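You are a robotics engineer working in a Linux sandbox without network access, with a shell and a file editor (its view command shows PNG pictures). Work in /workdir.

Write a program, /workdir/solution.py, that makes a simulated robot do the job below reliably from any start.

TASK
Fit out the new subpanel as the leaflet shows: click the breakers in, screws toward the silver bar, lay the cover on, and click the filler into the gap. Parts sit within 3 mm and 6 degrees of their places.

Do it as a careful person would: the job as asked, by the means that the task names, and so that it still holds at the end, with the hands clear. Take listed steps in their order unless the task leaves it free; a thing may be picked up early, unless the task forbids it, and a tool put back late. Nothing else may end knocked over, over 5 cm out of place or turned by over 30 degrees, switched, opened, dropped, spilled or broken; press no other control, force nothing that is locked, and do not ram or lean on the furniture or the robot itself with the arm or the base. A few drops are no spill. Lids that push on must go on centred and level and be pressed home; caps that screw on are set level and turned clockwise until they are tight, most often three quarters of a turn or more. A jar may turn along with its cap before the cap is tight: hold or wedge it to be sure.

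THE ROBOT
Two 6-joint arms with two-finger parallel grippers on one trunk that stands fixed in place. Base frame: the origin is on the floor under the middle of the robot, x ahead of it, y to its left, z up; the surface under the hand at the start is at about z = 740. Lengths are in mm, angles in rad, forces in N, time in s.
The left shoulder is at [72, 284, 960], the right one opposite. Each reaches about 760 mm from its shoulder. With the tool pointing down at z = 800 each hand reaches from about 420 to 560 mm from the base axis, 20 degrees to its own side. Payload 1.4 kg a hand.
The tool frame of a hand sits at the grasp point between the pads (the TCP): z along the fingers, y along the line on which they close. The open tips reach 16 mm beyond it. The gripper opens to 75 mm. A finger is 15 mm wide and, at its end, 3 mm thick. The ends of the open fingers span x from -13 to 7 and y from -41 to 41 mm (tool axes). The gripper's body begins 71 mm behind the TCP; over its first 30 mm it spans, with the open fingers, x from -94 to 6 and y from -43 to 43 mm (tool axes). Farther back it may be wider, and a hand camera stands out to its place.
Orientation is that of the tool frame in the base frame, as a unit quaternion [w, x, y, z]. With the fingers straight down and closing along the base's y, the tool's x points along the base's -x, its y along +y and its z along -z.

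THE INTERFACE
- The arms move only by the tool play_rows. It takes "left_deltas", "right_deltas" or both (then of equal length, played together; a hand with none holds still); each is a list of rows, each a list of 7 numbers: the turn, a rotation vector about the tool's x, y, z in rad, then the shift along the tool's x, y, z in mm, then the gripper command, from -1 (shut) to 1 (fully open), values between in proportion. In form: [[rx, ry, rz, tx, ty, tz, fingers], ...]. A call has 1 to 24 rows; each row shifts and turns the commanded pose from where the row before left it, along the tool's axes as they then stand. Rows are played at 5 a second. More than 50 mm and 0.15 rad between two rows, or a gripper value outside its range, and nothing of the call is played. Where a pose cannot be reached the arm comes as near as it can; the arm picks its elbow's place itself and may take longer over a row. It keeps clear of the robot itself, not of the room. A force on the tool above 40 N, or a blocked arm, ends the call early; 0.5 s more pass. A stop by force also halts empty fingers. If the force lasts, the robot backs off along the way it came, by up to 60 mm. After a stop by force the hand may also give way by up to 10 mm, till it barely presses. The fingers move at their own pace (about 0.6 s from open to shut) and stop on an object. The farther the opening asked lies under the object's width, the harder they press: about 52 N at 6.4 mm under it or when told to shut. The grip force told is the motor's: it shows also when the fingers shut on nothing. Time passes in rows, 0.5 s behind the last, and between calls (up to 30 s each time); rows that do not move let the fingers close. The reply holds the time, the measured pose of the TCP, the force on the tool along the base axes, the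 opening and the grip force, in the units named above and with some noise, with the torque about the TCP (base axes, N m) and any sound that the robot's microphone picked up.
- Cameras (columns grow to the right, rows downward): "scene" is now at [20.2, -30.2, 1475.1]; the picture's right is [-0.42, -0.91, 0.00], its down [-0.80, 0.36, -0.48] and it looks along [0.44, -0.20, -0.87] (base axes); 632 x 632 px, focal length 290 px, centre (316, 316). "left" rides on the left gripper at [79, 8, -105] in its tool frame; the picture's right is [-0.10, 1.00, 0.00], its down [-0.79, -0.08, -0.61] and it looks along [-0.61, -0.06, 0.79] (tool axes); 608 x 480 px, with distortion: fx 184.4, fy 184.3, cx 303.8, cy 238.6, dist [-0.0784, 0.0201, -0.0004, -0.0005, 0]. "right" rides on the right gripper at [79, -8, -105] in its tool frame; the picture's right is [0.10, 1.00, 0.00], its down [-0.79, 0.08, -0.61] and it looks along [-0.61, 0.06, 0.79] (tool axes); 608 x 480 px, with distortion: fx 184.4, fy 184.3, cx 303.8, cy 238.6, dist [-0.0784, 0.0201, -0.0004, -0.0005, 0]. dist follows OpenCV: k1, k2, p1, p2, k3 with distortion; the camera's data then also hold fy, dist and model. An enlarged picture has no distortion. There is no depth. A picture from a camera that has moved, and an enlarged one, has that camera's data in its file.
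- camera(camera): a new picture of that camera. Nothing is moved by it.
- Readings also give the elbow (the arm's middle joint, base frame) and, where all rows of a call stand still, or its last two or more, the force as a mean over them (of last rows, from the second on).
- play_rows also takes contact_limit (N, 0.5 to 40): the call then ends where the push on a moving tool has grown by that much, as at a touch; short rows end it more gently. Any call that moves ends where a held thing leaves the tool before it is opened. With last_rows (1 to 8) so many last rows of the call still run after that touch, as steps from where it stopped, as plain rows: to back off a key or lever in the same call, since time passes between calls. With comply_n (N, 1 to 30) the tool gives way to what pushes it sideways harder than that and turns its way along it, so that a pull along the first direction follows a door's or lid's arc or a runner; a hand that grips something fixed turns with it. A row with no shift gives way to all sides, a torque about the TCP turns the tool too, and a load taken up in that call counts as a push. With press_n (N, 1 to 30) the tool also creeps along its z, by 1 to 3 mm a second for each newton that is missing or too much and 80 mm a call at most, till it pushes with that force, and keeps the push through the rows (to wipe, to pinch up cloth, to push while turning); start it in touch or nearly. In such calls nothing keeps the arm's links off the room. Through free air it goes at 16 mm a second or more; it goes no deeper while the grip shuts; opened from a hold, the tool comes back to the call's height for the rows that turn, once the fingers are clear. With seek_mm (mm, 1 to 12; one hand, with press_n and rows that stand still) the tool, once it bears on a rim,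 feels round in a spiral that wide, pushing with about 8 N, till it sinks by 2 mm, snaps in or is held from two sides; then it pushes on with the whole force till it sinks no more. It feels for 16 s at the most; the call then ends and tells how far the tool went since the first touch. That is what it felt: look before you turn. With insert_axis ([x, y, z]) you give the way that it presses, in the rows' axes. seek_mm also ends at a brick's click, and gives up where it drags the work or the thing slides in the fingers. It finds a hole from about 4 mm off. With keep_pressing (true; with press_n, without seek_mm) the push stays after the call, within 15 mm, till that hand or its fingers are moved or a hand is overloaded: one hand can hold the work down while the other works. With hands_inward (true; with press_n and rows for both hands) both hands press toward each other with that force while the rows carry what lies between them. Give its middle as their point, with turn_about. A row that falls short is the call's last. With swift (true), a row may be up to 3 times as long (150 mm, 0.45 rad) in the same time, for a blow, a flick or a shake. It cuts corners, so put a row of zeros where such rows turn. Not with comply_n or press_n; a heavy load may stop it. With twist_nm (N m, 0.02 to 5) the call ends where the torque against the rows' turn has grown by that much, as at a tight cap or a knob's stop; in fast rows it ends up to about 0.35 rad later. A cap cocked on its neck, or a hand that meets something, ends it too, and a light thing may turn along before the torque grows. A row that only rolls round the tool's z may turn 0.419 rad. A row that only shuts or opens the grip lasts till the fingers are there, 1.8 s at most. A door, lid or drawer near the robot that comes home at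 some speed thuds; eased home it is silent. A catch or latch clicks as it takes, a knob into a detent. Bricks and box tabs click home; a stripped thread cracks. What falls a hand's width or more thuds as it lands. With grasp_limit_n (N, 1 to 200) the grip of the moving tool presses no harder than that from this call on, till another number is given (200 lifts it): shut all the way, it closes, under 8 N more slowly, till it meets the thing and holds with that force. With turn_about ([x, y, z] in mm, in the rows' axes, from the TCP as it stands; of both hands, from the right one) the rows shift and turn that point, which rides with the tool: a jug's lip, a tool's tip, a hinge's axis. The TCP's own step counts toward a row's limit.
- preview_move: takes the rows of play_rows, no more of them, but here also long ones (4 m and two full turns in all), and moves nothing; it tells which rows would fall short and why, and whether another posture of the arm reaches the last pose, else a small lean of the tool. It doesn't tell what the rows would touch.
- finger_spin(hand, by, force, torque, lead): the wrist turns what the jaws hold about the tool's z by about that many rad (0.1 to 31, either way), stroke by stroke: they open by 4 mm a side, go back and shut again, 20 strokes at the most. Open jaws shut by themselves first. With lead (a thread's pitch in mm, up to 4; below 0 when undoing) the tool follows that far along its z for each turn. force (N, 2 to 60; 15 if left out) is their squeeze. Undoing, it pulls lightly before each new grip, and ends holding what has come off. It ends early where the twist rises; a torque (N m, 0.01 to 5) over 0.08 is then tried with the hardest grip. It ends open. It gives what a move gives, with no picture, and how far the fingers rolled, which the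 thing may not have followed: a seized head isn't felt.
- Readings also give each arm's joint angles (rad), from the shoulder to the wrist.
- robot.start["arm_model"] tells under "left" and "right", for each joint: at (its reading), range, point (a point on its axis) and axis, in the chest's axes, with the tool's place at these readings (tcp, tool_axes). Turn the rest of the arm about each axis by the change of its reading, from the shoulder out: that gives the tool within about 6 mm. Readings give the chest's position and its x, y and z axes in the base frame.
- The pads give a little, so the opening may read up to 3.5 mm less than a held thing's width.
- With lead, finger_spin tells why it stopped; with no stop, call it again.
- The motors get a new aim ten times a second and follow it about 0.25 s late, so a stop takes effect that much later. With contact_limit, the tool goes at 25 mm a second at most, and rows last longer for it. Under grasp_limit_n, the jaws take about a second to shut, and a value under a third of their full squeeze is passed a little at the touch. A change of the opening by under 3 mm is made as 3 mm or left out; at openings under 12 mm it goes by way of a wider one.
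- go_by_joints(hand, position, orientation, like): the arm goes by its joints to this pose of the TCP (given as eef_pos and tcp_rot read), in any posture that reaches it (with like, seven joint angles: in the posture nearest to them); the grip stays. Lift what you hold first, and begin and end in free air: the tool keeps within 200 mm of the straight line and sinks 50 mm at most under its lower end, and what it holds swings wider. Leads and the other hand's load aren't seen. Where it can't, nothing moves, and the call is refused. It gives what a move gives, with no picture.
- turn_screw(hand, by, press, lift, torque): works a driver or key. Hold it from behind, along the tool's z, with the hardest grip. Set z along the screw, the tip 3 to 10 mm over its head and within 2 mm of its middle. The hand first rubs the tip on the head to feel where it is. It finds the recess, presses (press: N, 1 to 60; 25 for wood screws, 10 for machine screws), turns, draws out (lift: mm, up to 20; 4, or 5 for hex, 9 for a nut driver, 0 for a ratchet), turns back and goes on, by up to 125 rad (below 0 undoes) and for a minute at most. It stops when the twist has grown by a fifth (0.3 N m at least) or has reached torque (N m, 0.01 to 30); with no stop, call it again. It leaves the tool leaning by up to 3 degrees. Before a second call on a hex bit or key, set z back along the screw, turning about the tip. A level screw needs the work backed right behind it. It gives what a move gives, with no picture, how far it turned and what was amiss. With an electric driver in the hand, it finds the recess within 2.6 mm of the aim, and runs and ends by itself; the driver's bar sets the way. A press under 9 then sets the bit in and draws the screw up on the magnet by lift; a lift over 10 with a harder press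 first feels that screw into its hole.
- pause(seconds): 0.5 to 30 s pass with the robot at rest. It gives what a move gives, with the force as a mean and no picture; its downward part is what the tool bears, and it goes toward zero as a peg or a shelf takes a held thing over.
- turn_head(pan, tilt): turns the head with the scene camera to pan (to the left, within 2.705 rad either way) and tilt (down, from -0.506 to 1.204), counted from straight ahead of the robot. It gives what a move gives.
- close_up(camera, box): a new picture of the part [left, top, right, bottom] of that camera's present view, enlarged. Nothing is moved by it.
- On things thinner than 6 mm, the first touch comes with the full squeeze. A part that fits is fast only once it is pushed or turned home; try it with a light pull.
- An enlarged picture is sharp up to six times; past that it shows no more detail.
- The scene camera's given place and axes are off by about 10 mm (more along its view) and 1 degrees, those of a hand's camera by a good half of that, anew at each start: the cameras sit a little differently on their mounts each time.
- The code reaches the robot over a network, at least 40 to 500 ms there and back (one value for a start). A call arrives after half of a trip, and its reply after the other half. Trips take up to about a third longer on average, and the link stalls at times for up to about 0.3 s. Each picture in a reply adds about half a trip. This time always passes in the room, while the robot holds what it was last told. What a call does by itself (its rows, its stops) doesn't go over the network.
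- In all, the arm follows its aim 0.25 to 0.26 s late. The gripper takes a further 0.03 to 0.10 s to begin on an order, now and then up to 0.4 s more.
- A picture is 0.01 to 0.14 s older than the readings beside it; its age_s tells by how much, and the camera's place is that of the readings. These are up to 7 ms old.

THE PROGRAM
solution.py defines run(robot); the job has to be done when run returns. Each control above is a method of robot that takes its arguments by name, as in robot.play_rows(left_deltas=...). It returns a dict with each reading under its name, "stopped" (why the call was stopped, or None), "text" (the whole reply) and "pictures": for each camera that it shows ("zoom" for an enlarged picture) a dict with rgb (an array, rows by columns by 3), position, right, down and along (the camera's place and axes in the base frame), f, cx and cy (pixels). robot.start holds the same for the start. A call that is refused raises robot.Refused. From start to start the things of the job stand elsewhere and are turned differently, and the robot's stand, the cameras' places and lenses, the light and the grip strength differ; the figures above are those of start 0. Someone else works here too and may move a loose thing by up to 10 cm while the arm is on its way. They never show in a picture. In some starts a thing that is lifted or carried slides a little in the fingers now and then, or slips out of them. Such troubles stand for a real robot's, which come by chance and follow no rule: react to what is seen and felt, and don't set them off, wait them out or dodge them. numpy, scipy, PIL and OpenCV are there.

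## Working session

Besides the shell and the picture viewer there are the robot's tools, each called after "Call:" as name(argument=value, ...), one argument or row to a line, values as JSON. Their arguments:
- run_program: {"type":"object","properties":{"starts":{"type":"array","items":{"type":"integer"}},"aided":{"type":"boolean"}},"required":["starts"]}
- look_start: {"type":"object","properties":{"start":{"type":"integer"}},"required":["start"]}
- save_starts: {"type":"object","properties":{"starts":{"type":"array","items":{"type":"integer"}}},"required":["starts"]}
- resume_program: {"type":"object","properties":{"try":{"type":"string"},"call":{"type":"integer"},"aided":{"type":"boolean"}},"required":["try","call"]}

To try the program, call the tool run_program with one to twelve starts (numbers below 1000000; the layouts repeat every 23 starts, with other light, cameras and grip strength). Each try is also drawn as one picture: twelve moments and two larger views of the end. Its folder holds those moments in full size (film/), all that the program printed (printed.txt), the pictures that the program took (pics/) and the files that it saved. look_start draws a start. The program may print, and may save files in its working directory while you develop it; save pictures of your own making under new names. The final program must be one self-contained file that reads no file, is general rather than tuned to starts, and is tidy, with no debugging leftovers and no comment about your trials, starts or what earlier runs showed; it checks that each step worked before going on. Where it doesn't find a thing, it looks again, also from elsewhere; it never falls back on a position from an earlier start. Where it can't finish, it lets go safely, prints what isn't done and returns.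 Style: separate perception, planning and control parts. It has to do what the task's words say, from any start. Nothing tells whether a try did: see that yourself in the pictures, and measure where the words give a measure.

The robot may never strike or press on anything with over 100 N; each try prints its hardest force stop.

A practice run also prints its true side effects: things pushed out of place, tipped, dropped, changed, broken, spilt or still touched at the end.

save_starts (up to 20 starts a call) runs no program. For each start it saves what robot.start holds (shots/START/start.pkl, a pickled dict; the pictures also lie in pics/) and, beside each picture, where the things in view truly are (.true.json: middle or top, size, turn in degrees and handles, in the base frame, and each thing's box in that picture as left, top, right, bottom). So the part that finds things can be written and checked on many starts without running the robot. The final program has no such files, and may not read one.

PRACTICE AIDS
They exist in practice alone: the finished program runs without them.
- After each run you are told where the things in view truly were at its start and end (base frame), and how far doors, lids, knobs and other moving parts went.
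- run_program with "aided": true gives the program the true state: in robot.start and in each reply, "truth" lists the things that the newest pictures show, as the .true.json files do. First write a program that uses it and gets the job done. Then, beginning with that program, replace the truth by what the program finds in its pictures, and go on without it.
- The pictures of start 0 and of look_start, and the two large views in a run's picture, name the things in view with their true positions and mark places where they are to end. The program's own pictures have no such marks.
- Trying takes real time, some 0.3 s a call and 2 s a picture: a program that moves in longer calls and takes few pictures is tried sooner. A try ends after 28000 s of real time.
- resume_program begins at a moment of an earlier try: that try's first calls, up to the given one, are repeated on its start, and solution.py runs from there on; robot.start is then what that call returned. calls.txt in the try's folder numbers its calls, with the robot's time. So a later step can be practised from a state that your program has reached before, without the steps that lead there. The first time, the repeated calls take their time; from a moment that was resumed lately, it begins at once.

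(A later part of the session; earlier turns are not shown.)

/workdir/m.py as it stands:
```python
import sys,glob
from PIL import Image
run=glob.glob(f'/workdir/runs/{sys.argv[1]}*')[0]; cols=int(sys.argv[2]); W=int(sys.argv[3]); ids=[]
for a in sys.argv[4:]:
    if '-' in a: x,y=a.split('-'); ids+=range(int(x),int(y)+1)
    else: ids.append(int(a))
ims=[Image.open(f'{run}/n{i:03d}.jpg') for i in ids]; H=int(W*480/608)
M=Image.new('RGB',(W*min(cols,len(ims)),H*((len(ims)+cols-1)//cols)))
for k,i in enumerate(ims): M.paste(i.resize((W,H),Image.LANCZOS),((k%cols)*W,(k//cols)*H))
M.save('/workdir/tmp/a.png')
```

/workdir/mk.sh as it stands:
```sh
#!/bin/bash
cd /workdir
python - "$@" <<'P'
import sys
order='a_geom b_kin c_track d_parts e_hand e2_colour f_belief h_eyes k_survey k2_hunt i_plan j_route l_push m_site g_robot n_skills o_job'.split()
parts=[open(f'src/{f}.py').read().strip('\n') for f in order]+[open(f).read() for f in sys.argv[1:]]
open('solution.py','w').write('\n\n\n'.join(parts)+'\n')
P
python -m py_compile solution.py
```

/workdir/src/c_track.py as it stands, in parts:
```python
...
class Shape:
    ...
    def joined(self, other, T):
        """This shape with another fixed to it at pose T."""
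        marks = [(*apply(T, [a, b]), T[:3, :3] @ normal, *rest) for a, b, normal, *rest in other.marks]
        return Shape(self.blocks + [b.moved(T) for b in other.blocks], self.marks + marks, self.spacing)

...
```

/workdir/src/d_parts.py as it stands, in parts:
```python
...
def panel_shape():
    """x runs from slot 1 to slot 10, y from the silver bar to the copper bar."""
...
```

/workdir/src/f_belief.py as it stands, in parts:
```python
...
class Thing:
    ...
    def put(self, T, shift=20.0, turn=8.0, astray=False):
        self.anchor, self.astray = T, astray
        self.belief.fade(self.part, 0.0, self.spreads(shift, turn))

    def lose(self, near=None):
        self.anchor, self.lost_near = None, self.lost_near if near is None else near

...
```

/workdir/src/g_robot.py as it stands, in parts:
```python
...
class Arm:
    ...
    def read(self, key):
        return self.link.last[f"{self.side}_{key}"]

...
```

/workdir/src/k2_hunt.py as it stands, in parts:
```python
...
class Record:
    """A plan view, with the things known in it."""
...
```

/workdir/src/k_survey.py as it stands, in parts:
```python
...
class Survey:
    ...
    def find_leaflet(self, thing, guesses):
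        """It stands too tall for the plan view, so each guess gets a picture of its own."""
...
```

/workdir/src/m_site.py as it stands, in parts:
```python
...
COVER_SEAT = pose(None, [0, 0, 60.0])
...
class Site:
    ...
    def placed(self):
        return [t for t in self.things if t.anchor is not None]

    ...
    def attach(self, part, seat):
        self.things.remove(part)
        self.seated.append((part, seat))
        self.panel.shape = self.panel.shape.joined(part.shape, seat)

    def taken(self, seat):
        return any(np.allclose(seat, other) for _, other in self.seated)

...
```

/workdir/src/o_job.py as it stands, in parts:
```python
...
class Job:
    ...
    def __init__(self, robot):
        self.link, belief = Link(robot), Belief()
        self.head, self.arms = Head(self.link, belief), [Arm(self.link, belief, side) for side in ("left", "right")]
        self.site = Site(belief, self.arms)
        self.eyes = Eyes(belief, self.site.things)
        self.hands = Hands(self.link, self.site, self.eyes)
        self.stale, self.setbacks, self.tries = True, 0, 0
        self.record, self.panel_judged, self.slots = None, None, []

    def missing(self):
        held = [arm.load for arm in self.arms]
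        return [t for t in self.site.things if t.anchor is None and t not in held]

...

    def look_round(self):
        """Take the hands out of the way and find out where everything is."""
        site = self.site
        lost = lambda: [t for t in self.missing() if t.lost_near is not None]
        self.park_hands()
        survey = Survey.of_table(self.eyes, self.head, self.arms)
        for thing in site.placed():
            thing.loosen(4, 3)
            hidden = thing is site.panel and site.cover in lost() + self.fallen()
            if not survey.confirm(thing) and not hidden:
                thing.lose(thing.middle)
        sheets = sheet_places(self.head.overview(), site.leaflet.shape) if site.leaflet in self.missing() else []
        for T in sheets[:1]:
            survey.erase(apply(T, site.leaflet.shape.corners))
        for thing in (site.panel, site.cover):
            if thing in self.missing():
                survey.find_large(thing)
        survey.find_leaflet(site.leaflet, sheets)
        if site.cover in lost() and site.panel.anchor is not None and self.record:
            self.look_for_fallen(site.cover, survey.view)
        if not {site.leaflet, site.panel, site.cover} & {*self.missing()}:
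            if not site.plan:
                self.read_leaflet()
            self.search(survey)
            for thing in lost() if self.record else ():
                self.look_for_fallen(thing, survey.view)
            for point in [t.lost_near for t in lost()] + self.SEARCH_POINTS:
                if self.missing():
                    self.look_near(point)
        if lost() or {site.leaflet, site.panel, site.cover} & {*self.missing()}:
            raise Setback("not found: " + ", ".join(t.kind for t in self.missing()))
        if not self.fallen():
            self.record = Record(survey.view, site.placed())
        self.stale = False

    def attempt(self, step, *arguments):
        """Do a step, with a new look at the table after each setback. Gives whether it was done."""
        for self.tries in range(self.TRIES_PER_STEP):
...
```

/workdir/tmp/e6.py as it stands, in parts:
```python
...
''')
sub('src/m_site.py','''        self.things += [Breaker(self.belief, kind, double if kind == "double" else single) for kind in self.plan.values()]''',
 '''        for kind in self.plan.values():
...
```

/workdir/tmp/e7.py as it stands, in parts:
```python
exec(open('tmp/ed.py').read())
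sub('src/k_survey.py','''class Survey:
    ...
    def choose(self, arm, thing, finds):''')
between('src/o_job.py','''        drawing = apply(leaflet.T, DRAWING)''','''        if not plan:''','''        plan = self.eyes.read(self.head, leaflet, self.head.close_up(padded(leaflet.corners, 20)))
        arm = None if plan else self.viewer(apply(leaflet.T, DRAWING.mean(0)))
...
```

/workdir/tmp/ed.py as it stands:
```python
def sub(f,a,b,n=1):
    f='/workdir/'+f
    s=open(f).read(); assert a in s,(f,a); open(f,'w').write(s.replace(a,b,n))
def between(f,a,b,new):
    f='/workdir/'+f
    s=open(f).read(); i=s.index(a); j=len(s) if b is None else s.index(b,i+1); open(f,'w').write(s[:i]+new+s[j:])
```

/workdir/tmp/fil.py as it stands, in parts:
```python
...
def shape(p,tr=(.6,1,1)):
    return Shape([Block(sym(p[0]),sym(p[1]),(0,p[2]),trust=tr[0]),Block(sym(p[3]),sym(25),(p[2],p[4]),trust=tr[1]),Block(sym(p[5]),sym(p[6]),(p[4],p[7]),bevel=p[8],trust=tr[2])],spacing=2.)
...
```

```bash
cd /workdir && cat src/g_robot.py
```

```text
# ======================================================================================
# Control: the link to the robot and its arms
# ======================================================================================

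class Setback(Exception):
    """A step went otherwise than planned, so the table has to be looked over again."""


class Link:
    """Makes the calls, keeps the newest readings and counts the catches heard to take and to let go."""

    def __init__(self, robot):
        self.robot, self.last, self.clicks = robot, dict(robot.start), 0

    def call(self, name, **arguments):
        try:
            reply = getattr(self.robot, name)(**arguments)
        except self.robot.Refused as refusal:
            raise Setback(f"{name} was refused: {refusal}") from None
        self.last.update(reply)
        heard = " ".join(line for line in reply["text"].splitlines() if line.startswith("heard"))
        self.clicks += heard.count("snap") - heard.count("pop")
        return reply

    def picture(self, camera, box=None):
        if box is None:
            return View(self.call("camera", camera=camera)["pictures"][camera])
        return View(self.call("close_up", camera=camera, box=[float(b) for b in box])["pictures"]["zoom"])


class Head:
    """The scene camera, whose true place is learnt along with the rest."""

    def __init__(self, link, belief):
        self.link, self.belief = link, belief
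        self.part = belief.add(np.r_[10, 10, 14, np.radians([1, 1, 1])])

    def tiles(self):
        self.link.call("turn_head", pan=-0.15, tilt=0.95)
        return [self.link.picture("scene", [left, top, left + 170, top + 170])
                for top in (178, 332) for left in (0, 154, 308, 462)]

    def overview(self):
        view = self.link.picture("scene")
        self.aim(view)
        return view

    def close_up(self, points):
        whole = self.overview()
        view = self.link.picture("scene", zoom_box(whole, apply(inv(whole.T), points), 1 / 6))
        self.aim(view)
        return view

    def aim(self, view):
        self.position = view.told[:3, 3]
        view.T = nudged(view.told, self.belief.mean[self.part], self.position)

    def errors(self, pivot):
        return transport(pivot - self.position)

    def screens(self, view, but):
        return NO_SOLIDS


class Arm:
    """One arm. Poses are true ones; the errors of its readings are learnt from its camera."""

    OFFSETS = np.radians([0.5, 0.5, 0.8, 2.2, 2.0, 2.0])
    SAG = np.radians([0, 0.5, 1.0, 4.0, 4.0, 0]) / 1000
    BASE = np.array([10.0, 8.0, 4.0])
    LOCAL = np.r_[2.5, 2.5, 2.5, np.radians([0.7, 0.7, 0.7])]
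    SOFTNESS = np.array([3.5, 3.3, 2.2, 30, 28, 80]) * 1e-6

    def __init__(self, link, belief, side):
        self.link, self.belief, self.side = link, belief, side
        self.kin = Kinematics(link.last["arm_model"][side], np.array(link.last["chest position"]))
        self.lens = View(link.last["pictures"][side])
        self.mount_told = self.mount = inv(self.reading()) @ self.lens.told
        self.part = belief.add(np.r_[self.OFFSETS, self.SAG, self.BASE, self.LOCAL],
                               np.r_[np.zeros(6), self.SAG, np.zeros(9)])
        self.last_seen = self.joints()
        self.opening, self.load, self.grasp, self.hold = OPEN, None, None, None

    def read(self, key):
        return self.link.last[f"{self.side}_{key}"]

    def reading(self):
        w, x, y, z = self.read("tcp_rot")
        return pose(Rotation.from_quat([x, y, z, w]).as_matrix(), self.read("eef_pos"))

    def joints(self):
        return np.array(self.read("joint angles"))[Kinematics.JOINTS]

    def error_matrix(self, q, T):
        """The tool's twist for each unknown: joint offsets, sag, the arm's place and a local rest."""
        J = self.kin.jacobian(q)
        lever = -(transport(T[:3, :3] @ [-38, 0, -120]) @ J)[2]
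        return np.hstack([J, J * lever, np.eye(6, 3), np.eye(6) * self.memory(q)])

    def memory(self, q):
        return np.exp(-np.linalg.norm(q - self.last_seen))

    def errors(self, pivot):
        T = self.reading()
        return transport(pivot - T[:3, 3]) @ self.error_matrix(self.joints(), T)

    def corrected(self, T, q):
        return nudged(T, self.error_matrix(q, T) @ self.belief.mean[self.part], T[:3, 3])

    def pose(self):
        return self.corrected(self.reading(), self.joints())

    def order_for(self, T):
        """The reading at which the tool is truly at T."""
        order = T
        for _ in range(3):
            order = T @ inv(self.corrected(order, self.kin.inverse(order[None])[0][0])) @ order
        return order

    def base_shift(self):
        return self.belief.mean[self.part[12:15]]

    def solve(self, poses):
        """True joint angles, spare reach, spare turn and skeleton for a stack of poses."""
        q, reach, skeleton = self.kin.inverse(shifted(poses, -self.base_shift()))
        turn = np.minimum(self.kin.spare_turn(q), self.kin.spare_turn(q - self.belief.mean[self.part[:6]]))
        return q, reach, turn, skeleton + self.base_shift()

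    def place(self, q):
        return shifted(self.kin.forward(q), self.base_shift())

    def snapshot(self, box=None):
        view = self.link.picture(self.side, box)
        q = self.joints()
        self.belief.fade(self.part[15:], self.memory(q), self.LOCAL)
        self.last_seen = q
        view.tool_told = view.told @ inv(self.mount_told)
        self.aim(view)
        return view

    def aim(self, view):
        """Put the newest picture's camera where it is now believed to be."""
        view.tool = self.corrected(view.tool_told, self.last_seen)
        view.T = view.tool @ self.mount

    def screens(self, view, but):
        """The solids of the hand and its load."""
        solids = moved_solids(hand_solids(self.read("finger_gap")), view.tool)
        if self.load is None or self.load is but:
            return solids
        return np.concatenate([solids, moved_solids(self.load.shape.solids, view.tool @ self.hold, 1.0)])

    def grip_value(self):
        return float(np.clip(2 * self.opening / OPEN - 1, -1, 1))

    def rows(self, poses, step=40.0, turn=7.0):
        rows, A = [], self.reading()
        for T in poses:
            start, goal = A, self.order_for(T)
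            distance, angle = gap(start, goal)
            count = max(1, int(np.ceil(max(distance / step, angle / turn))))
            for k in range(count):
                B = blend(start, goal, (k + 1) / count)
                move, A = inv(A) @ B, B
                rows.append([*rotvec(move[:3, :3]).tolist(), *move[:3, 3].tolist(), self.grip_value()])
        return rows

    def play(self, rows, **options):
        """Play rows. Gives whether they ended early at a touch."""
        while rows:
            stopped = self.link.call("play_rows", **{f"{self.side}_deltas": rows[:24]}, **options)["stopped"] or ""
            rows = rows[24:]
            if self.load and ("left the tool" in stopped or self.read("finger_gap") < self.grasp.narrowest - 0.5):
                lost, self.load, self.opening = self.load, None, self.grasp.opening
                lost.lose(self.pose()[:3, 3])
                for _ in range(2):
                    self.link.call("play_rows", **{f"{self.side}_deltas": [[0.0] * 6 + [self.grip_value()]] * 3})
                raise Setback(f"the {lost.kind} slipped out of the fingers")
            if "as much as was asked" in stopped:
                return True
            if stopped:
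                raise Setback(f"the {self.side} arm was held up")
        return False

    def still(self, count):
        self.play([[0.0] * 6 + [self.grip_value()]] * count)

    def follow(self, poses, step=40.0, turn=7.0, **options):
        return self.play(self.rows(poses, step, turn), **options)

    def shift(self, vector, step=12.0):
        self.follow([shifted(self.pose(), vector)], step)

    def settle(self, T, shift=0.6, turn=0.5, tries=3):
        for _ in range(tries):
            distance, angle = gap(self.pose(), T)
            if distance < shift and angle < turn:
                break
            self.follow([T], 12)

    def feel_down(self, T, near=6.0, beyond=0.0):
        """Go down to a pose, the last part in short steps, till the tool is held up. Gives the height left."""
        height = lambda: self.pose()[2, 3] - T[2, 3]
        free = np.clip(self.read("force")[2], -2, 1)
        if height() > near + 4:
            self.follow([raised(T, near)], 5, contact_limit=22)
        for _ in range(30):
            if self.read("force")[2] > free + 7.5 or height() < 1 - beyond:
                break
            self.follow([raised(T, max(height() - 3.5, -beyond))])
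        return height()

    def bear(self, force):
        """Change the command toward a push straight down through the load, and no other force or torque."""
        T, J = self.pose(), self.kin.jacobian(self.joints())
        lever = np.zeros(3) if self.load is None else T[:3, :3] @ apply(self.hold, self.load.shape.middle)
        wanted = force * np.r_[EZ, np.cross(lever, EZ)]
        felt = np.r_[self.read("force"), 1000 * np.array(self.read("wrist_torque"))]
        self.follow([nudged(T, 0.8 * J @ (self.SOFTNESS * (J.T @ (felt - wanted))), T[:3, 3])], 15, 3)

    def relax(self):
        """Take all push away, so that the tool does not spring when it lets go."""
        self.bear(0)
        for _ in range(4):
            self.bear(-1)
            if abs(self.read("force")[2] + 1) < 2:
                break

    def set_opening(self, opening):
        self.opening = opening
        self.still(3)
```

```bash
cd /workdir && cat > tmp/e1.py <<'E'
exec(open('tmp/ed.py').read())
sub('src/m_site.py','''    def taken(self, seat):''','''    def latest(self):
        return self.seated[-1][0] if self.seated else None

    def detach_latest(self):
        """Count the part that went in last as lost near the panel."""
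        part, seated = self.latest(), self.seated[:-1]
        self.things += [other for other, _ in self.seated]
        self.seated, self.panel.shape = [], panel_shape()
        for other, seat in seated:
            self.attach(other, seat)
        part.lose(self.panel.middle)

    def taken(self, seat):''')
sub('src/o_job.py','''        self.record, self.panel_judged, self.slots = None, None, []''','''        self.record, self.uncovered_record, self.panel_judged, self.slots = None, None, None, []''')
sub('src/o_job.py','''        survey.find_leaflet(site.leaflet, sheets)
''','''        if site.panel in self.missing() and site.latest() is site.cover:
            self.doubt_cover()
        survey.find_leaflet(site.leaflet, sheets)
''')
sub('src/o_job.py','''            self.record = Record(survey.view, site.placed())
        self.stale = False
''','''            self.record = Record(survey.view, site.placed())
            if not site.taken(COVER_SEAT):
                self.uncovered_record = self.record
        self.stale = False
''')
sub('src/o_job.py','''    def look_round(self):''','''    def doubt_cover(self):
        """If no covered panel is to be seen, the cover has come off its seat and has to be found anew."""
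        self.site.panel.put(self.record.states[self.site.panel][1], 5, 3)
        self.site.detach_latest()
        self.record = self.uncovered_record

    def look_round(self):''')
E
python tmp/e1.py && grep -n "def joined" -A12 src/*.py; sed -n 90,150p src/k2_hunt.py; sed -n 40,86p src/k_survey.py
```

```text
src/c_track.py:126:    def joined(self, other, T):
src/c_track.py-127-        """This shape with another fixed to it at pose T."""
src/c_track.py-128-        marks = [(*apply(T, [a, b]), T[:3, :3] @ normal, *rest) for a, b, normal, *rest in other.marks]
src/c_track.py-129-        return Shape(self.blocks + [b.moved(T) for b in other.blocks], self.marks + marks, self.spacing)
src/c_track.py-130-
src/c_track.py-131-    def spread(self, start, end):
src/c_track.py-132-        count = max(1, round(np.linalg.norm(end - start) / self.spacing))
src/c_track.py-133-        return start + np.outer((np.arange(count) + 0.5) / count, end - start)
src/c_track.py-134-
src/c_track.py-135-    def depth(self, points):
src/c_track.py-136-        return np.min([b.depth(points) for b in self.blocks], 0)
src/c_track.py-137-
src/c_track.py-138-    def block_edges(self, block):
        """Rough poses that suit the picture's edges and what is new in it, best first."""
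        scale = self.view.f[0] / np.linalg.norm(self.spot - self.eye)
        maps = EdgeMaps(self.view, max(2, round(scale * self.size / 34)))
        pixels = np.stack(np.meshgrid(*map(np.arange, maps.maps.shape[:0:-1])), -1) * maps.shrink
        news = blurred(self.change.at(self.view.on_plane(pixels, TABLE)), 1)
        maps.maps[:-1] *= np.clip(0.5 + 1.5 * cv2.dilate(news, None), 0.2, 1)
        maps.maps[-1] += news
        poses = [pose(R, self.spot - R @ self.shape.middle) for R in self.turns]
        rated = []
        for score, T in maps.best_shifts(self.shape, poses, 0.3 * scale * self.size, plain=0.25)[:500]:
            middle = apply(T, self.shape.middle)
            swing = np.cross(unit(self.spot - self.eye), unit(middle - self.eye))
            rated += [(score + 0.4 * self.explains(P), P) for P in self.borne(nudged(T, np.r_[0, 0, 0, swing], middle))]
        return [T for _, T in sorted(rated, key=lambda r: -r[0])]

    def refine(self, starts, reaches, apart):
        """The worth and pose of the fits from some poses that are clear of other things and lie apart; best first."""
        fits = [fit_shape(self.view, self.shape, T, freedom(0.05 * self.size, 7), reaches, self.solids) for T in starts]
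        kept = []
        for worth, T in sorted([(self.worth(f), f.T) for f in fits], key=lambda find: -find[0]):
            if self.room(T[None])[0] > -0.08 * self.size:
                if all(mismatch(self.shape, T, other) > apart * self.size for _, other in kept):
                    kept.append((worth, T))
        return kept

    def worth(self, fit):
        return fit.score + fit.found + 0.8 * self.explains(fit.T)

    def jostled(self, T):
        """A pose, and the same changed a little in each of the ways that a picture shows least."""
        middle = apply(T, self.shape.middle)
        twists = [np.r_[10 * unit(middle - self.eye), 0, 0, 0]]
        twists += [np.r_[0, 0, 0, 0.12 * axis] for axis in self.view.T[:3, :2].T]
        return [T] + [nudged(T, sign * twist, middle) for twist in twists for sign in (1, -1)]

    def finds(self, seats):
        """The worth and pose of the best few finds. One in a seat is likelier, since things are let down over them."""
        finds = self.refine(self.guesses()[:150], (12, 7, 4, 3), 0.06)
        for apart in (0.06, 0.06, 0.12):
            finds = self.refine([P for _, T in finds[:12] for P in self.jostled(T)], (7, 4, 3), apart)
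        seated = [fit_shape(self.view, self.shape, T, freedom(1.5, 1.5), (7, 4, 3), self.solids)
                  for T in seats if self.explains(T) > 0.2]
        finds += [(self.worth(fit) + 0.15, fit.T) for fit in seated]
        return sorted([find for find in finds if find[0] > 1.15], key=lambda find: -find[0])[:8]
    for turn in range(-28, 29, 4):
        T = pose(rot_z(turn - 90) @ rot_x(60))
        inner, outer = (view.sample(view.tone, view.project(apply(T, line + d * outward) + spots[:, None]))
                        for d in (-8, 12))
        scores = np.clip((inner - outer).mean(2), -0.1, 0.25).mean(1)
        found += [(scores[k], shifted(T, spots[k])) for k in np.argsort(-scores)[:40]]
    poses = [T for _, T in sorted(found, key=lambda f: -f[0])]
    return [poses[k] for k in distinct([T[:3, 3] for T in poses], 35)[:6]]


class Survey:
    """One search of a plan view. What is accounted for is erased, so that the rest stands out."""

    NEAREST, POOR, GOOD = 200, 0.48, 0.62

    def __init__(self, eyes, sensor, picture, plan, small_cells, span):
        self.eyes, self.sensor, self.picture, self.view = eyes, sensor, picture, plan
        self.coarse, self.fine = EdgeMaps(plan, 5), EdgeMaps(plan, 3)
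        self.small_cells, self.span = small_cells, span

    @classmethod
    def of_table(cls, eyes, head, arms):
        plan = plan_view(head.tiles())
        head.aim(plan)
        survey = cls(eyes, head, plan, plan, cells((280, 490, 700), range(-800, 600, 200)), 120)
        for arm in arms:
            survey.erase(padded(apply(arm.pose(), hand_spheres(OPEN)[:, :3]), 45))
        return survey

    @classmethod
    def of_spot(cls, eyes, arm, point):
        picture, steps = eyes.shoot(arm, point[None], 190), np.array([-100, 0, 100])
        survey = cls(eyes, arm, picture, plan_view([picture]), cells(point[0] + steps, point[1] + steps), 60)
        for side in np.split(apply(picture.tool, hand_spheres(arm.read("finger_gap"))[:2 * len(FINGER), :3]), 2):
            survey.erase(padded(side, 8))
        for thing in eyes.things:
            if thing.anchor is not None:
                survey.erase(padded(thing.corners, 2))
        return survey

    def erase(self, points):
        self.coarse.erase(points)
        self.fine.erase(points)

    def screens(self):
        return self.eyes.screens(self.sensor, self.picture, None)
```

```bash
cd /workdir && cat > tmp/e1.py <<'E'
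exec(open('tmp/ed.py').read())
between('src/m_site.py','    def detach_latest(self):','    def taken(self, seat):','''    def detach_latest(self):
        """Count the part that went in last as lost near the panel."""
        part, _ = self.seated.pop()
        self.things.append(part)
        self.panel.shape = panel_shape()
        for other, seat in self.seated:
            self.panel.shape = self.panel.shape.joined(other.shape, seat)
        part.lose(self.panel.middle)

''')
E
python tmp/e1.py && sed -n '/def attach/,/def filled/p' src/m_site.py; ./mk.sh tmp/dev.py tmp/cfg_adopt.py; ls shots | head -50 | tr '\n' ' '; grep -n "def read_plan" -A28 src/*.py | head -60
```

```text
    def attach(self, part, seat):
        self.things.remove(part)
        self.seated.append((part, seat))
        self.panel.shape = self.panel.shape.joined(part.shape, seat)

    def latest(self):
        return self.seated[-1][0] if self.seated else None

    def detach_latest(self):
        """Count the part that went in last as lost near the panel."""
        part, _ = self.seated.pop()
        self.things.append(part)
        self.panel.shape = panel_shape()
        for other, seat in self.seated:
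            self.panel.shape = self.panel.shape.joined(other.shape, seat)
        part.lose(self.panel.middle)

    def taken(self, seat):
        return any(np.allclose(seat, other) for _, other in self.seated)

    def filled(self):
0 1 10 11 2 3 4 40 5 52 6 7 8 9 src/e2_colour.py:66:def read_plan(view, sheet):
src/e2_colour.py-67-    """The kind of part for each slot, a double one halfway between its two; None if the drawing is not clear."""
src/e2_colour.py-68-    misfits = np.linalg.norm(np.array([*drawn_slots(view, sheet)])[:, None] - [*DRAWN.values()], axis=2)
src/e2_colour.py-69-    plan, free = {}, {slot: [*DRAWN][k] for slot, k in zip(SLOTS, misfits.argmin(1))}
src/e2_colour.py-70-    while free:
src/e2_colour.py-71-        slot = min(free)
src/e2_colour.py-72-        kind = free.pop(slot)
src/e2_colour.py-73-        if kind == "double" and free.pop(slot + 1, None) != kind:
src/e2_colour.py-74-            return None
src/e2_colour.py-75-        plan[slot + 0.5 * (kind == "double")] = kind
src/e2_colour.py-76-    return plan if misfits.min(1).max() < 0.3 and [*plan.values()].count("filler") == 1 else None
```

Call:
resume_program(
  try="067_start40",
  call=1036,
  aided=true,
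)

```text
start 40: the program ran to its end; ended at 1589 s after 124 calls; force stops 0; side effects: none; picture: runs/069_start40/film.png
truly, at the start (base frame, mm): new subpanel middle [610.0, -65.0, 774.0], turned -89.0 degrees; subpanel cover middle [806.0, 343.0, 750.0], turned 177.0 degrees; double breaker middle [457.0, 426.0, 765.0], turned 148.0 degrees; twenty amp breaker middle [429.0, 194.0, 778.0], turned -92.0 degrees; fifteen amp breaker middle [423.0, -267.0, 752.0], turned -95.0 degrees; ground fault breaker middle [542.0, 295.0, 752.0], turned -94.0 degrees; twenty amp breaker middle [289.0, 162.0, 752.0], turned -157.0 degrees; fifteen amp breaker middle [298.0, -353.0, 752.0], turned -33.0 degrees; fifteen amp breaker middle [665.0, -387.0, 752.0], turned -180.0 degrees; twenty amp breaker middle [406.0, -93.0, 752.0], turned -64.0 degrees; filler plate middle [479.0, -385.0, 750.0], turned 1.0 degrees
truly, at the end (base frame, mm): new subpanel middle [544.0, -71.0, 774.0], turned -89.0 degrees; subpanel cover middle [544.0, -70.0, 810.0], turned -89.0 degrees; double breaker middle [556.0, 31.0, 794.0], turned -88.0 degrees; twenty amp breaker middle [557.0, -7.0, 794.0], turned -89.0 degrees; fifteen amp breaker middle [558.0, -33.0, 794.0], turned -89.0 degrees; ground fault breaker middle [558.0, -58.0, 794.0], turned -88.0 degrees; twenty amp breaker middle [559.0, -83.0, 794.0], turned -89.0 degrees; fifteen amp breaker middle [560.0, -134.0, 794.0], turned -89.0 degrees; fifteen amp breaker middle [561.0, -159.0, 794.0], turned -89.0 degrees; twenty amp breaker middle [562.0, -185.0, 794.0], turned -90.0 degrees; filler plate middle [559.0, -108.0, 821.0], turned 90.0 degrees
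[124] The subpanel is fitted out.
```

```bash
cd /workdir && sed -n '/STEP fit_filler/,$p' runs/069_start40/log.txt | cut -c1-220 | grep -v "look head"
```

```text
[29 1461] STEP fit_filler real 943
[29 1461]   pick right filler N-24/51 [ 480.1 -388.2  749.9]
[32 1468]     look right filler #7 sc 0.63 least 0.63 merit 0.62 moved [-3.8  1.1 -4.8] 0.5deg   
[32 1468]   pick right filler N-180/110 [ 478.5 -387.7  749.9]
[35 1478]     look right filler #9 sc 0.71 least 0.71 merit 0.71 moved [-2.4 -0.1  3.8] 0.4deg   
[35 1478]   pick right filler N-24/51 [ 477.3 -387.7  749.9]
[38 1484]     look right filler #11 sc 0.64 least 0.64 merit 0.63 moved [ 1.6 -0.3 -3.8] 0.7deg   
[38 1484]   pick right filler N-180/110 [ 478.3 -388.6  749.9]
[41 1494]     look right filler #13 sc 0.71 least 0.71 merit 0.70 moved [-1.1  1.2  3.9] 0.5deg   
[41 1494]   pick right filler N-24/51 [ 477.9 -387.7  749.9]
[44 1500]     look right filler #14 sc 0.66 least 0.66 merit 0.65 moved [0.9 3.2 2.2] 0.7deg   
[48 1503]     look right filler #15 sc 0.63 least 0.63 merit 0.62 moved [-1.  -2.   0.5] 0.6deg   
[53 1509]     opening 0 -> 11.1 [0.7, 0.2, 1.1]
[55 1511]     inhand #16 sc 0.73 least 0.73 merit 0.73 moved [ 0.   0.5 -0.1] 0.7deg off nominal [-0.6 -0.1  0.1] [-0.2  0.6  0.2] 
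[55 1511]   install right filler N-24/51
[58 1518]     look right panel #17 sc 0.64 least 0.64 merit 0.64 moved [-2.4  1.1  0.3] 0.7deg   
[59 1518]     inhand #18 sc 0.78 least 0.78 merit 0.77 moved [ 1.3  0.  -0.4] 2.0deg off nominal [ 0.9 -0.1 -0.8] [-0.1 -1.4  0.3] 
[63 1524]     feel left 0.2 [0.2, 1.5, 1.2]
[64 1524]     look right panel #19 sc 0.49 least 0.49 merit 0.49 moved [ 1.  -0.6 -0.6] 0.5deg   
[64 1524]     inhand #20 sc 0.75 least 0.75 merit 0.74 moved [-0.1 -0.1 -1.1] 4.0deg off nominal [ 1.1  0.1 -2. ] [ 0.2 -5.4  0.6] 
[64 1524]     rel [ 0.5 -4.  23.4] [-4.5  0.4  0.4] TRUE [-0.8 -0.9 24. ] tilt 1 cover [-1.  0.  0.]
[69 1530]     feel left -1.0 [-2.3, -1.0, -0.8]
[70 1530]     look right panel #21 sc 0.51 least 0.39 merit 0.48 moved [ 2.4 -1.8 -1.6] 1.0deg   
[70 1530]     inhand #22 sc 0.72 least 0.72 merit 0.72 moved [ 0.4  0.  -0.4] 0.6deg off nominal [ 1.4  0.1 -2.6] [ 0.1 -5.8  0.2] 
[70 1530]     rel [-2.1 -2.6 12.9] [-1.1  0.3  0.1] TRUE [-1.8  2.1 12. ] tilt 5 cover [-1.  0.  0.]
[77 1537]     feel left 6.3 [-4.2, -1.8, 9.0]
[77 1537]     lowered [ 0.5 -1.7  6.3] [-0.1 -0.2  0. ] TRUE [0.2 3.1 8. ] tilt 6 cover [-1.  0.  0.] F [-4.2, -1.8, 9.0]
[78 1538]       bear 1.5 [-2.6, -1.1, 3.0] [-0.01, 0.05, -0.02] [ 1.  -0.5  7.4] [ 0.5 -0.   0.1] TRUE [0.2 3.1 8. ] tilt 7 cover [-1.  0.  0.]
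[81 1540]     look right panel #23 sc 0.59 least 0.59 merit 0.55 moved [-3.7  2.4  3.1] 0.7deg   
[82 1540]     inhand #24 sc 0.80 least 0.80 merit 0.80 moved [ 0.3  0.  -0.1] 0.4deg off nominal [ 1.5  0.  -2.8] [-0.1 -5.5  0.2] 
[86 1546]     feel left 0.2 [1.4, 0.7, 1.9]
[88 1547]     look right panel #25 sc 0.47 least 0.47 merit 0.46 moved [ 1.4 -1.1 -1.2] 0.3deg   
[88 1547]     inhand #26 sc 0.77 least 0.77 merit 0.77 moved [-0.1  0.   0.1] 0.3deg off nominal [ 1.5  0.1 -2.7] [ 0.2 -5.4  0.3] 
[88 1547]     rel [-1.  -4.5 25.1] [0.1 0.3 0.6] TRUE [-1.9 -1.9 26. ] tilt 6 cover [-1.  0.  0.]
[92 1552]     feel left -0.2 [-6.8, -3.1, -0.7]
[93 1552]     look right panel #27 sc 0.47 least 0.47 merit 0.45 moved [ 1.2 -0.9 -1.2] 0.4deg   
[93 1552]     inhand #28 sc 0.69 least 0.69 merit 0.68 moved [ 0.4 -0.1 -0.4] 0.6deg off nominal [ 1.7  0.3 -3.2] [ 0.5 -5.8  0.7] 
[93 1552]     rel [-0.8 -5.2 13.2] [-0.3  0.5  0.6] TRUE [-0.9 -1.9 14. ] tilt 6 cover [-1.  0.  0.]
[101 1560]     feel left 1.4 [3.4, 1.7, 7.3]
[101 1560]     lowered [ 0.2 -3.6  1.4] [ 0.2 -0.   0.2] TRUE [0.2 0.1 3. ] tilt 6 cover [-1.  0.  0.] F [3.4, 1.7, 7.3]
[102 1561]       bear 6.0 [-8.2, -4.4, 0.1] [-0.05, -0.03, 0.02] [-1.8 -3.2  1.6] [ 0.2  0.2 -0.1] TRUE [-0.8  0.1  3. ] tilt 6 cover [0. 1. 0.]
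[103 1562]       bear 8.5 [-5.5, -2.0, 12.9] [0.2, 0.25, -0.02] [-1.  -4.8 -1.2] [-0.1  0.  -0. ] TRUE [-0.8  0.1  3. ] tilt 6 cover [0. 1. 0.]
[104 1563]       bear 11.0 [-3.0, -1.1, 12.2] [0.16, 0.18, 0.01] [-0.3 -5.8 -1.7] [-0.5  0.1  0. ] TRUE [-0.8  0.1  3. ] tilt 6 cover [0. 1. 0.]
[105 1564]       bear 13.5 [-1.8, -1.0, 14.2] [0.16, 0.19, 0.04] [-0.6 -6.9 -2.2] [-0.5  0.1  0. ] TRUE [-0.8  0.1  3. ] tilt 6 cover [0. 1. 0.]
[106 1565]       bear 16.0 [2.7, 1.7, 18.5] [0.0, 0.33, 0.01] [-0.3 -7.3 -2.7] [-0.4  0.1  0. ] TRUE [-0.8  0.1  3. ] tilt 6 cover [0. 1. 0.]
[107 1566]       bear 18.5 [-1.7, -1.2, 17.5] [0.19, 0.22, 0.05] [-0.8 -7.5 -2.8] [-0.5  0.2  0.2] TRUE [-0.8  0.1  3. ] tilt 6 cover [0. 1. 0.]
[108 1566]       bear 21.0 [-0.9, -0.4, 19.7] [-0.05, 0.24, 0.07] [ 0.3 -9.1 -4.8] [-0.8  0.2  0. ] TRUE [-0.8  0.1  3. ] tilt 6 cover [0. 1. 0.]
[109 1567]       bear 23.5 [4.0, 1.0, 24.4] [0.15, 0.4, 0.06] [ -0.6 -10.4  -6.1] [-1.2  0.1  0.1] TRUE [-0.8  0.1  2. ] tilt 6 cover [0. 1. 0.]
[110 1568]       bear 26.0 [1.7, 1.5, 23.9] [-0.23, 0.46, -0.05] [ -0.2 -10.1  -6.3] [-1.2  0.2  0.2] TRUE [-0.8  0.1  2. ] tilt 6 cover [0. 1. 0.]
[111 1569]       bear 28.5 [-0.4, 0.0, 25.0] [-0.07, 0.27, -0.02] [  0.3 -11.1  -9.4] [-1.5  0.1  0.1] TRUE [-0.8  0.1  2. ] tilt 5 cover [0. 1. 0.]
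[112 1570]       bear 31.0 [4.3, 1.2, 28.1] [-0.14, 0.4, -0.02] [ -0.3 -12.4 -12.8] [-1.9  0.1  0.2] TRUE [-0.8  0.1  2. ] tilt 5 cover [0. 1. 0.]
[113 1571]       bear 33.5 [-2.2, -1.8, 30.2] [-0.03, 0.11, 0.04] [  0.  -12.4 -15. ] [-1.9 -0.   0.2] TRUE [-0.8  0.1  1. ] tilt 3 cover [0. 1. 0.]
[114 1572]       bear 36.0 [1.7, 0.2, 37.3] [-0.08, 0.23, -0.06] [  0.9 -13.  -16.1] [-1.6 -0.2  0.4] TRUE [-0.8  0.1  1. ] tilt 2 cover [0. 1. 0.]
[115 1572]       bear 36.0 [-2.1, -1.5, 34.3] [0.07, 0.1, -0.04] [  0.8 -13.  -16. ] [-1.7 -0.2  0.3] TRUE [-0.8  0.1  1. ] tilt 2 cover [0. 1. 0.]
[116 1574]    ! right None ['heard: snap'] [-2.0, -0.9, 14.9] 11.1
[116 1574]       bear 0.0 [-2.0, -0.9, 14.9] [0.35, -0.78, 0.05] [ 0.9 -6.4 -6.4] [-1.3 -0.1 -0. ] TRUE [-0.8  1.1  0. ] tilt 0 cover [0. 1. 0.]
[117 1575]       bear -1.0 [0.3, -0.6, 3.0] [0.09, -0.66, 0.04] [ 0.2 -5.2 -2.9] [-1.2  0.3 -0.1] TRUE [-0.8  0.1  0. ] tilt 0 cover [-1.  0.  0.]
[118 1576]       bear -1.0 [7.9, 2.7, 1.2] [0.07, -0.55, -0.03] [-0.1 -3.9 -1.8] [-0.9  0.3 -0.2] TRUE [-0.8  0.1  0. ] tilt 0 cover [-1.  0.  0.]
[119 1577]       bear -1.0 [-8.4, -3.6, -3.0] [0.1, -0.41, 0.01] [-1.  -3.  -0.3] [-1.   0.4 -0.4] TRUE [-0.8  0.1  1. ] tilt 1 cover [-1.  0.  1.]
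[120 1578]       bear -1.0 [-0.9, 0.0, 1.0] [-0.07, -0.35, 0.05] [ 0.3 -3.6 -1.8] [-0.8  0.4 -0.4] TRUE [-0.8  0.1  0. ] tilt 0 cover [-1.  0.  0.]
[120 1578]     pressed 9 [ 0.3 -3.6 -1.8] [-0.8  0.4 -0.4] TRUE [-0.8  0.1  0. ] tilt 0 cover [-1.  0.  0.] F [-0.9, 0.0, 1.0]
[121 1580]     opening 22 -> 22.0 [-1.2, -0.6, 0.9]
[122 1582] STEP secure real 1063
[122 1582] STEP clear_hands real 1063
[124 1589] PRINT The subpanel is fitted out.
```

Call:
resume_program(
  try="067_start52",
  call=1077,
  aided=true,
)

```text
start 52: the program ran to its end; ended at 1493 s after 112 calls; force stops 0; side effects: none; picture: runs/070_start52/film.png
truly, at the start (base frame, mm): new subpanel middle [578.0, -34.0, 774.0], turned -88.0 degrees; subpanel cover middle [782.0, 345.0, 750.0], turned 74.0 degrees; double breaker middle [423.0, 402.0, 765.0], turned -14.0 degrees; twenty amp breaker middle [354.0, 190.0, 752.0], turned 37.0 degrees; fifteen amp breaker middle [331.0, -514.0, 752.0], turned 53.0 degrees; ground fault breaker middle [386.0, 9.0, 752.0], turned -140.0 degrees; twenty amp breaker middle [551.0, 308.0, 752.0], turned 69.0 degrees; fifteen amp breaker middle [640.0, -264.0, 752.0], turned -76.0 degrees; fifteen amp breaker middle [353.0, -98.0, 752.0], turned 36.0 degrees; twenty amp breaker middle [501.0, -249.0, 752.0], turned -74.0 degrees; filler plate middle [629.0, -439.0, 750.0], turned -76.0 degrees
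truly, at the end (base frame, mm): new subpanel middle [462.0, -52.0, 774.0], turned -93.0 degrees; subpanel cover middle [463.0, -51.0, 810.0], turned -94.0 degrees; double breaker middle [483.0, 50.0, 794.0], turned -94.0 degrees; twenty amp breaker middle [476.0, -65.0, 794.0], turned -93.0 degrees; fifteen amp breaker middle [474.0, -116.0, 794.0], turned -94.0 degrees; ground fault breaker middle [478.0, -40.0, 794.0], turned -93.0 degrees; twenty amp breaker middle [471.0, -166.0, 794.0], turned -94.0 degrees; fifteen amp breaker middle [472.0, -141.0, 794.0], turned -94.0 degrees; fifteen amp breaker middle [479.0, -14.0, 794.0], turned -94.0 degrees; twenty amp breaker middle [481.0, 11.0, 794.0], turned -93.0 degrees; filler plate middle [476.0, -90.0, 821.0], turned 86.0 degrees
[112] The subpanel is fitted out.
```

```bash
cd /workdir && sed -n '/STEP fit_filler/,$p' runs/070_start52/log.txt | cut -c1-220 | grep -v "look head"; python m.py 069_start40 3 600 16 18 20 19 21 22 >/dev/null
```

```text
[31 1398] STEP fit_filler real 815
[31 1398]   pick right filler N+45/49 [ 638.  -443.7  749.9]
[34 1404]     look right filler #6 sc 0.72 least 0.72 merit 0.71 moved [-0.7 -0.4  0.7] 1.4deg   
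[37 1406]     look right filler #7 sc 0.66 least 0.66 merit 0.66 moved [ 0.8 -0.5  0.7] 0.5deg   
[44 1413]     opening 0 -> 10.7 [-2.0, 0.1, 1.1]
[46 1415]     inhand #8 sc 0.67 least 0.67 merit 0.67 moved [-1.3 -0.4 -0.5] 0.6deg off nominal [-1.3  0.1  0.6] [ 0.2 -0.4  0.4] 
[46 1415]   set_down right [ 360.  -311.5  749.8] [0. 0. 1.]
[49 1419]     inhand #9 sc 0.67 least 0.67 merit 0.67 moved [-0.2 -0.2  0.2] 0.3deg off nominal [-1.4 -0.   0.9] [ 0.2 -0.1  0.5] 
[55 1424]     feel left -2.4 [-2.4, -2.9, 12.6]
[56 1425]       bear 1.5 [1.4, -3.1, 5.5] [-0.22, 0.07, 0.1] 
[57 1427]     opening 22 -> 21.6 [-0.4, 0.0, 0.8]
[59 1428]     look right filler #10 sc 0.80 least 0.80 merit 0.80 moved [-0.9 -0.4 -0.8] 1.1deg   
[59 1428]   pick right filler N-12/60 [ 361.  -310.2  749.8]
[64 1440]     look right filler #11 sc 0.82 least 0.82 merit 0.82 moved [1.8 4.2 0.8] 0.5deg   
[67 1442]     look right filler #12 sc 0.78 least 0.78 merit 0.78 moved [ 0.3 -1.3  0.4] 0.4deg   
[75 1451]     opening 0 -> 10.7 [-1.2, -0.1, 0.7]
[77 1452]     inhand #13 sc 0.63 least 0.44 merit 0.63 moved [ 0.2  0.2 -1.2] 1.0deg off nominal [-0.3 -0.1 -1.2] [ 0.2 -0.9  0.1] 
[77 1452]   install right filler N-12/60
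[81 1458]     look right panel #14 sc 0.68 least 0.68 merit 0.67 moved [0.1 1.3 0.2] 0.6deg   
[82 1458]     inhand #15 sc 0.73 least 0.73 merit 0.73 moved [-0. -0.  0.] 0.2deg off nominal [-0.3 -0.  -1.2] [ 0.4 -0.8  0. ] 
[87 1464]     feel left -0.5 [1.3, 0.9, 0.4]
[88 1464]     look right panel #16 sc 0.51 least 0.49 merit 0.49 moved [ 1.2  0.2 -2.5] 0.6deg   
[88 1464]     inhand #17 sc 0.74 least 0.74 merit 0.74 moved [ 0.2 -0.  -0.2] 0.2deg off nominal [-0.2  0.  -1.4] [ 0.6 -0.9  0.1] 
[88 1464]     rel [ 0.2 -1.3 25.4] [-0.4  0.3  0.3] TRUE [ 0.2 -0.2 23. ] tilt 1 cover [-1.1  0.9  0. ]
[92 1469]     feel left 0.9 [-1.1, -0.1, 1.6]
[93 1469]     look right panel #18 sc 0.55 least 0.52 merit 0.54 moved [ 0.4  0.2 -1.1] 0.5deg   
[93 1469]     inhand #19 sc 0.69 least 0.69 merit 0.69 moved [-0.1 -0.   0.1] 0.2deg off nominal [-0.3  0.1 -1.2] [ 0.7 -0.9  0.1] 
[93 1469]     rel [ 0.3 -1.6 14.9] [-0.3  0.3  0. ] TRUE [ 0.2 -0.2 12. ] tilt 1 cover [-1.1  0.9  0. ]
[100 1476]     feel left 2.8 [3.5, 2.7, 8.8]
[100 1476]     lowered [ 0.3 -0.9  2.8] [0.1 0.1 0.1] TRUE [-0.9  0.7  1. ] tilt 2 cover [-1.1  0.9  0. ] F [3.5, 2.7, 8.8]
[101 1477]       bear 6.0 [-7.0, -3.6, 2.5] [0.02, 0.02, 0.01] [-0.6 -0.5  3.2] [ 0.2  0.3 -0. ] TRUE [-0.9  0.7  1. ] tilt 2 cover [-1.1  0.9  0. ]
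[102 1478]       bear 8.5 [0.2, 0.4, 10.0] [0.03, -0.07, -0.07] [ 0.7 -1.7  2.2] [0.2 0.2 0.4] TRUE [-0.9  0.7  1. ] tilt 2 cover [-1.1  0.9  0. ]
[103 1478]       bear 11.0 [-1.8, -1.0, 10.9] [0.0, -0.11, -0.01] [ 0.  -1.8  1.7] [0.  0.1 0.4] TRUE [-0.9  0.7  1. ] tilt 2 cover [-1.1  0.9  0. ]
[104 1479]       bear 13.5 [0.8, 0.1, 13.1] [0.08, -0.15, -0.03] [ 0.  -2.1  1.3] [-0.2 -0.1  0.2] TRUE [-0.9  0.7  1. ] tilt 1 cover [-1.1  0.9  0. ]
[105 1480]       bear 16.0 [-3.2, -1.5, 13.6] [0.01, -0.12, -0.02] [ 0.5 -1.9  1.1] [-0.2 -0.1  0.1] TRUE [-0.9  0.7  1. ] tilt 1 cover [-1.1  0.9  0. ]
[106 1481]    ! right None ['heard: snap'] [1.0, 1.5, 16.2] 10.7
[106 1481]       bear 18.5 [1.0, 1.5, 16.2] [0.1, -0.07, 0.01] [ 0.7 -2.3 -0. ] [-0.3 -0.3  0.2] TRUE [-0.9  0.7  0. ] tilt 0 cover [-1.1  0.9  0. ]
[107 1482]       bear 0.0 [4.2, 1.1, 5.4] [0.05, 0.2, 0.05] [-0.5 -1.8  1.8] [ 0.  -0.1  0.2] TRUE [-0.9  0.7  0. ] tilt 0 cover [-1.1  0.9  0. ]
[108 1482]       bear -1.0 [-5.3, -3.0, -2.7] [0.02, -0.07, 0.06] [ 0.3 -0.6  2.6] [0.  0.1 0.1] TRUE [-0.9  0.7  0. ] tilt 0 cover [-1.1  0.9  0. ]
[108 1482]     pressed 9 [ 0.3 -0.6  2.6] [0.  0.1 0.1] TRUE [-0.9  0.7  0. ] tilt 0 cover [-1.1  0.9  0. ] F [-5.3, -3.0, -2.7]
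[109 1485]     opening 22 -> 21.6 [3.2, 2.2, -0.6]
[110 1487] STEP secure real 879
[110 1487] STEP clear_hands real 879
[112 1493] PRINT The subpanel is fitted out.
```

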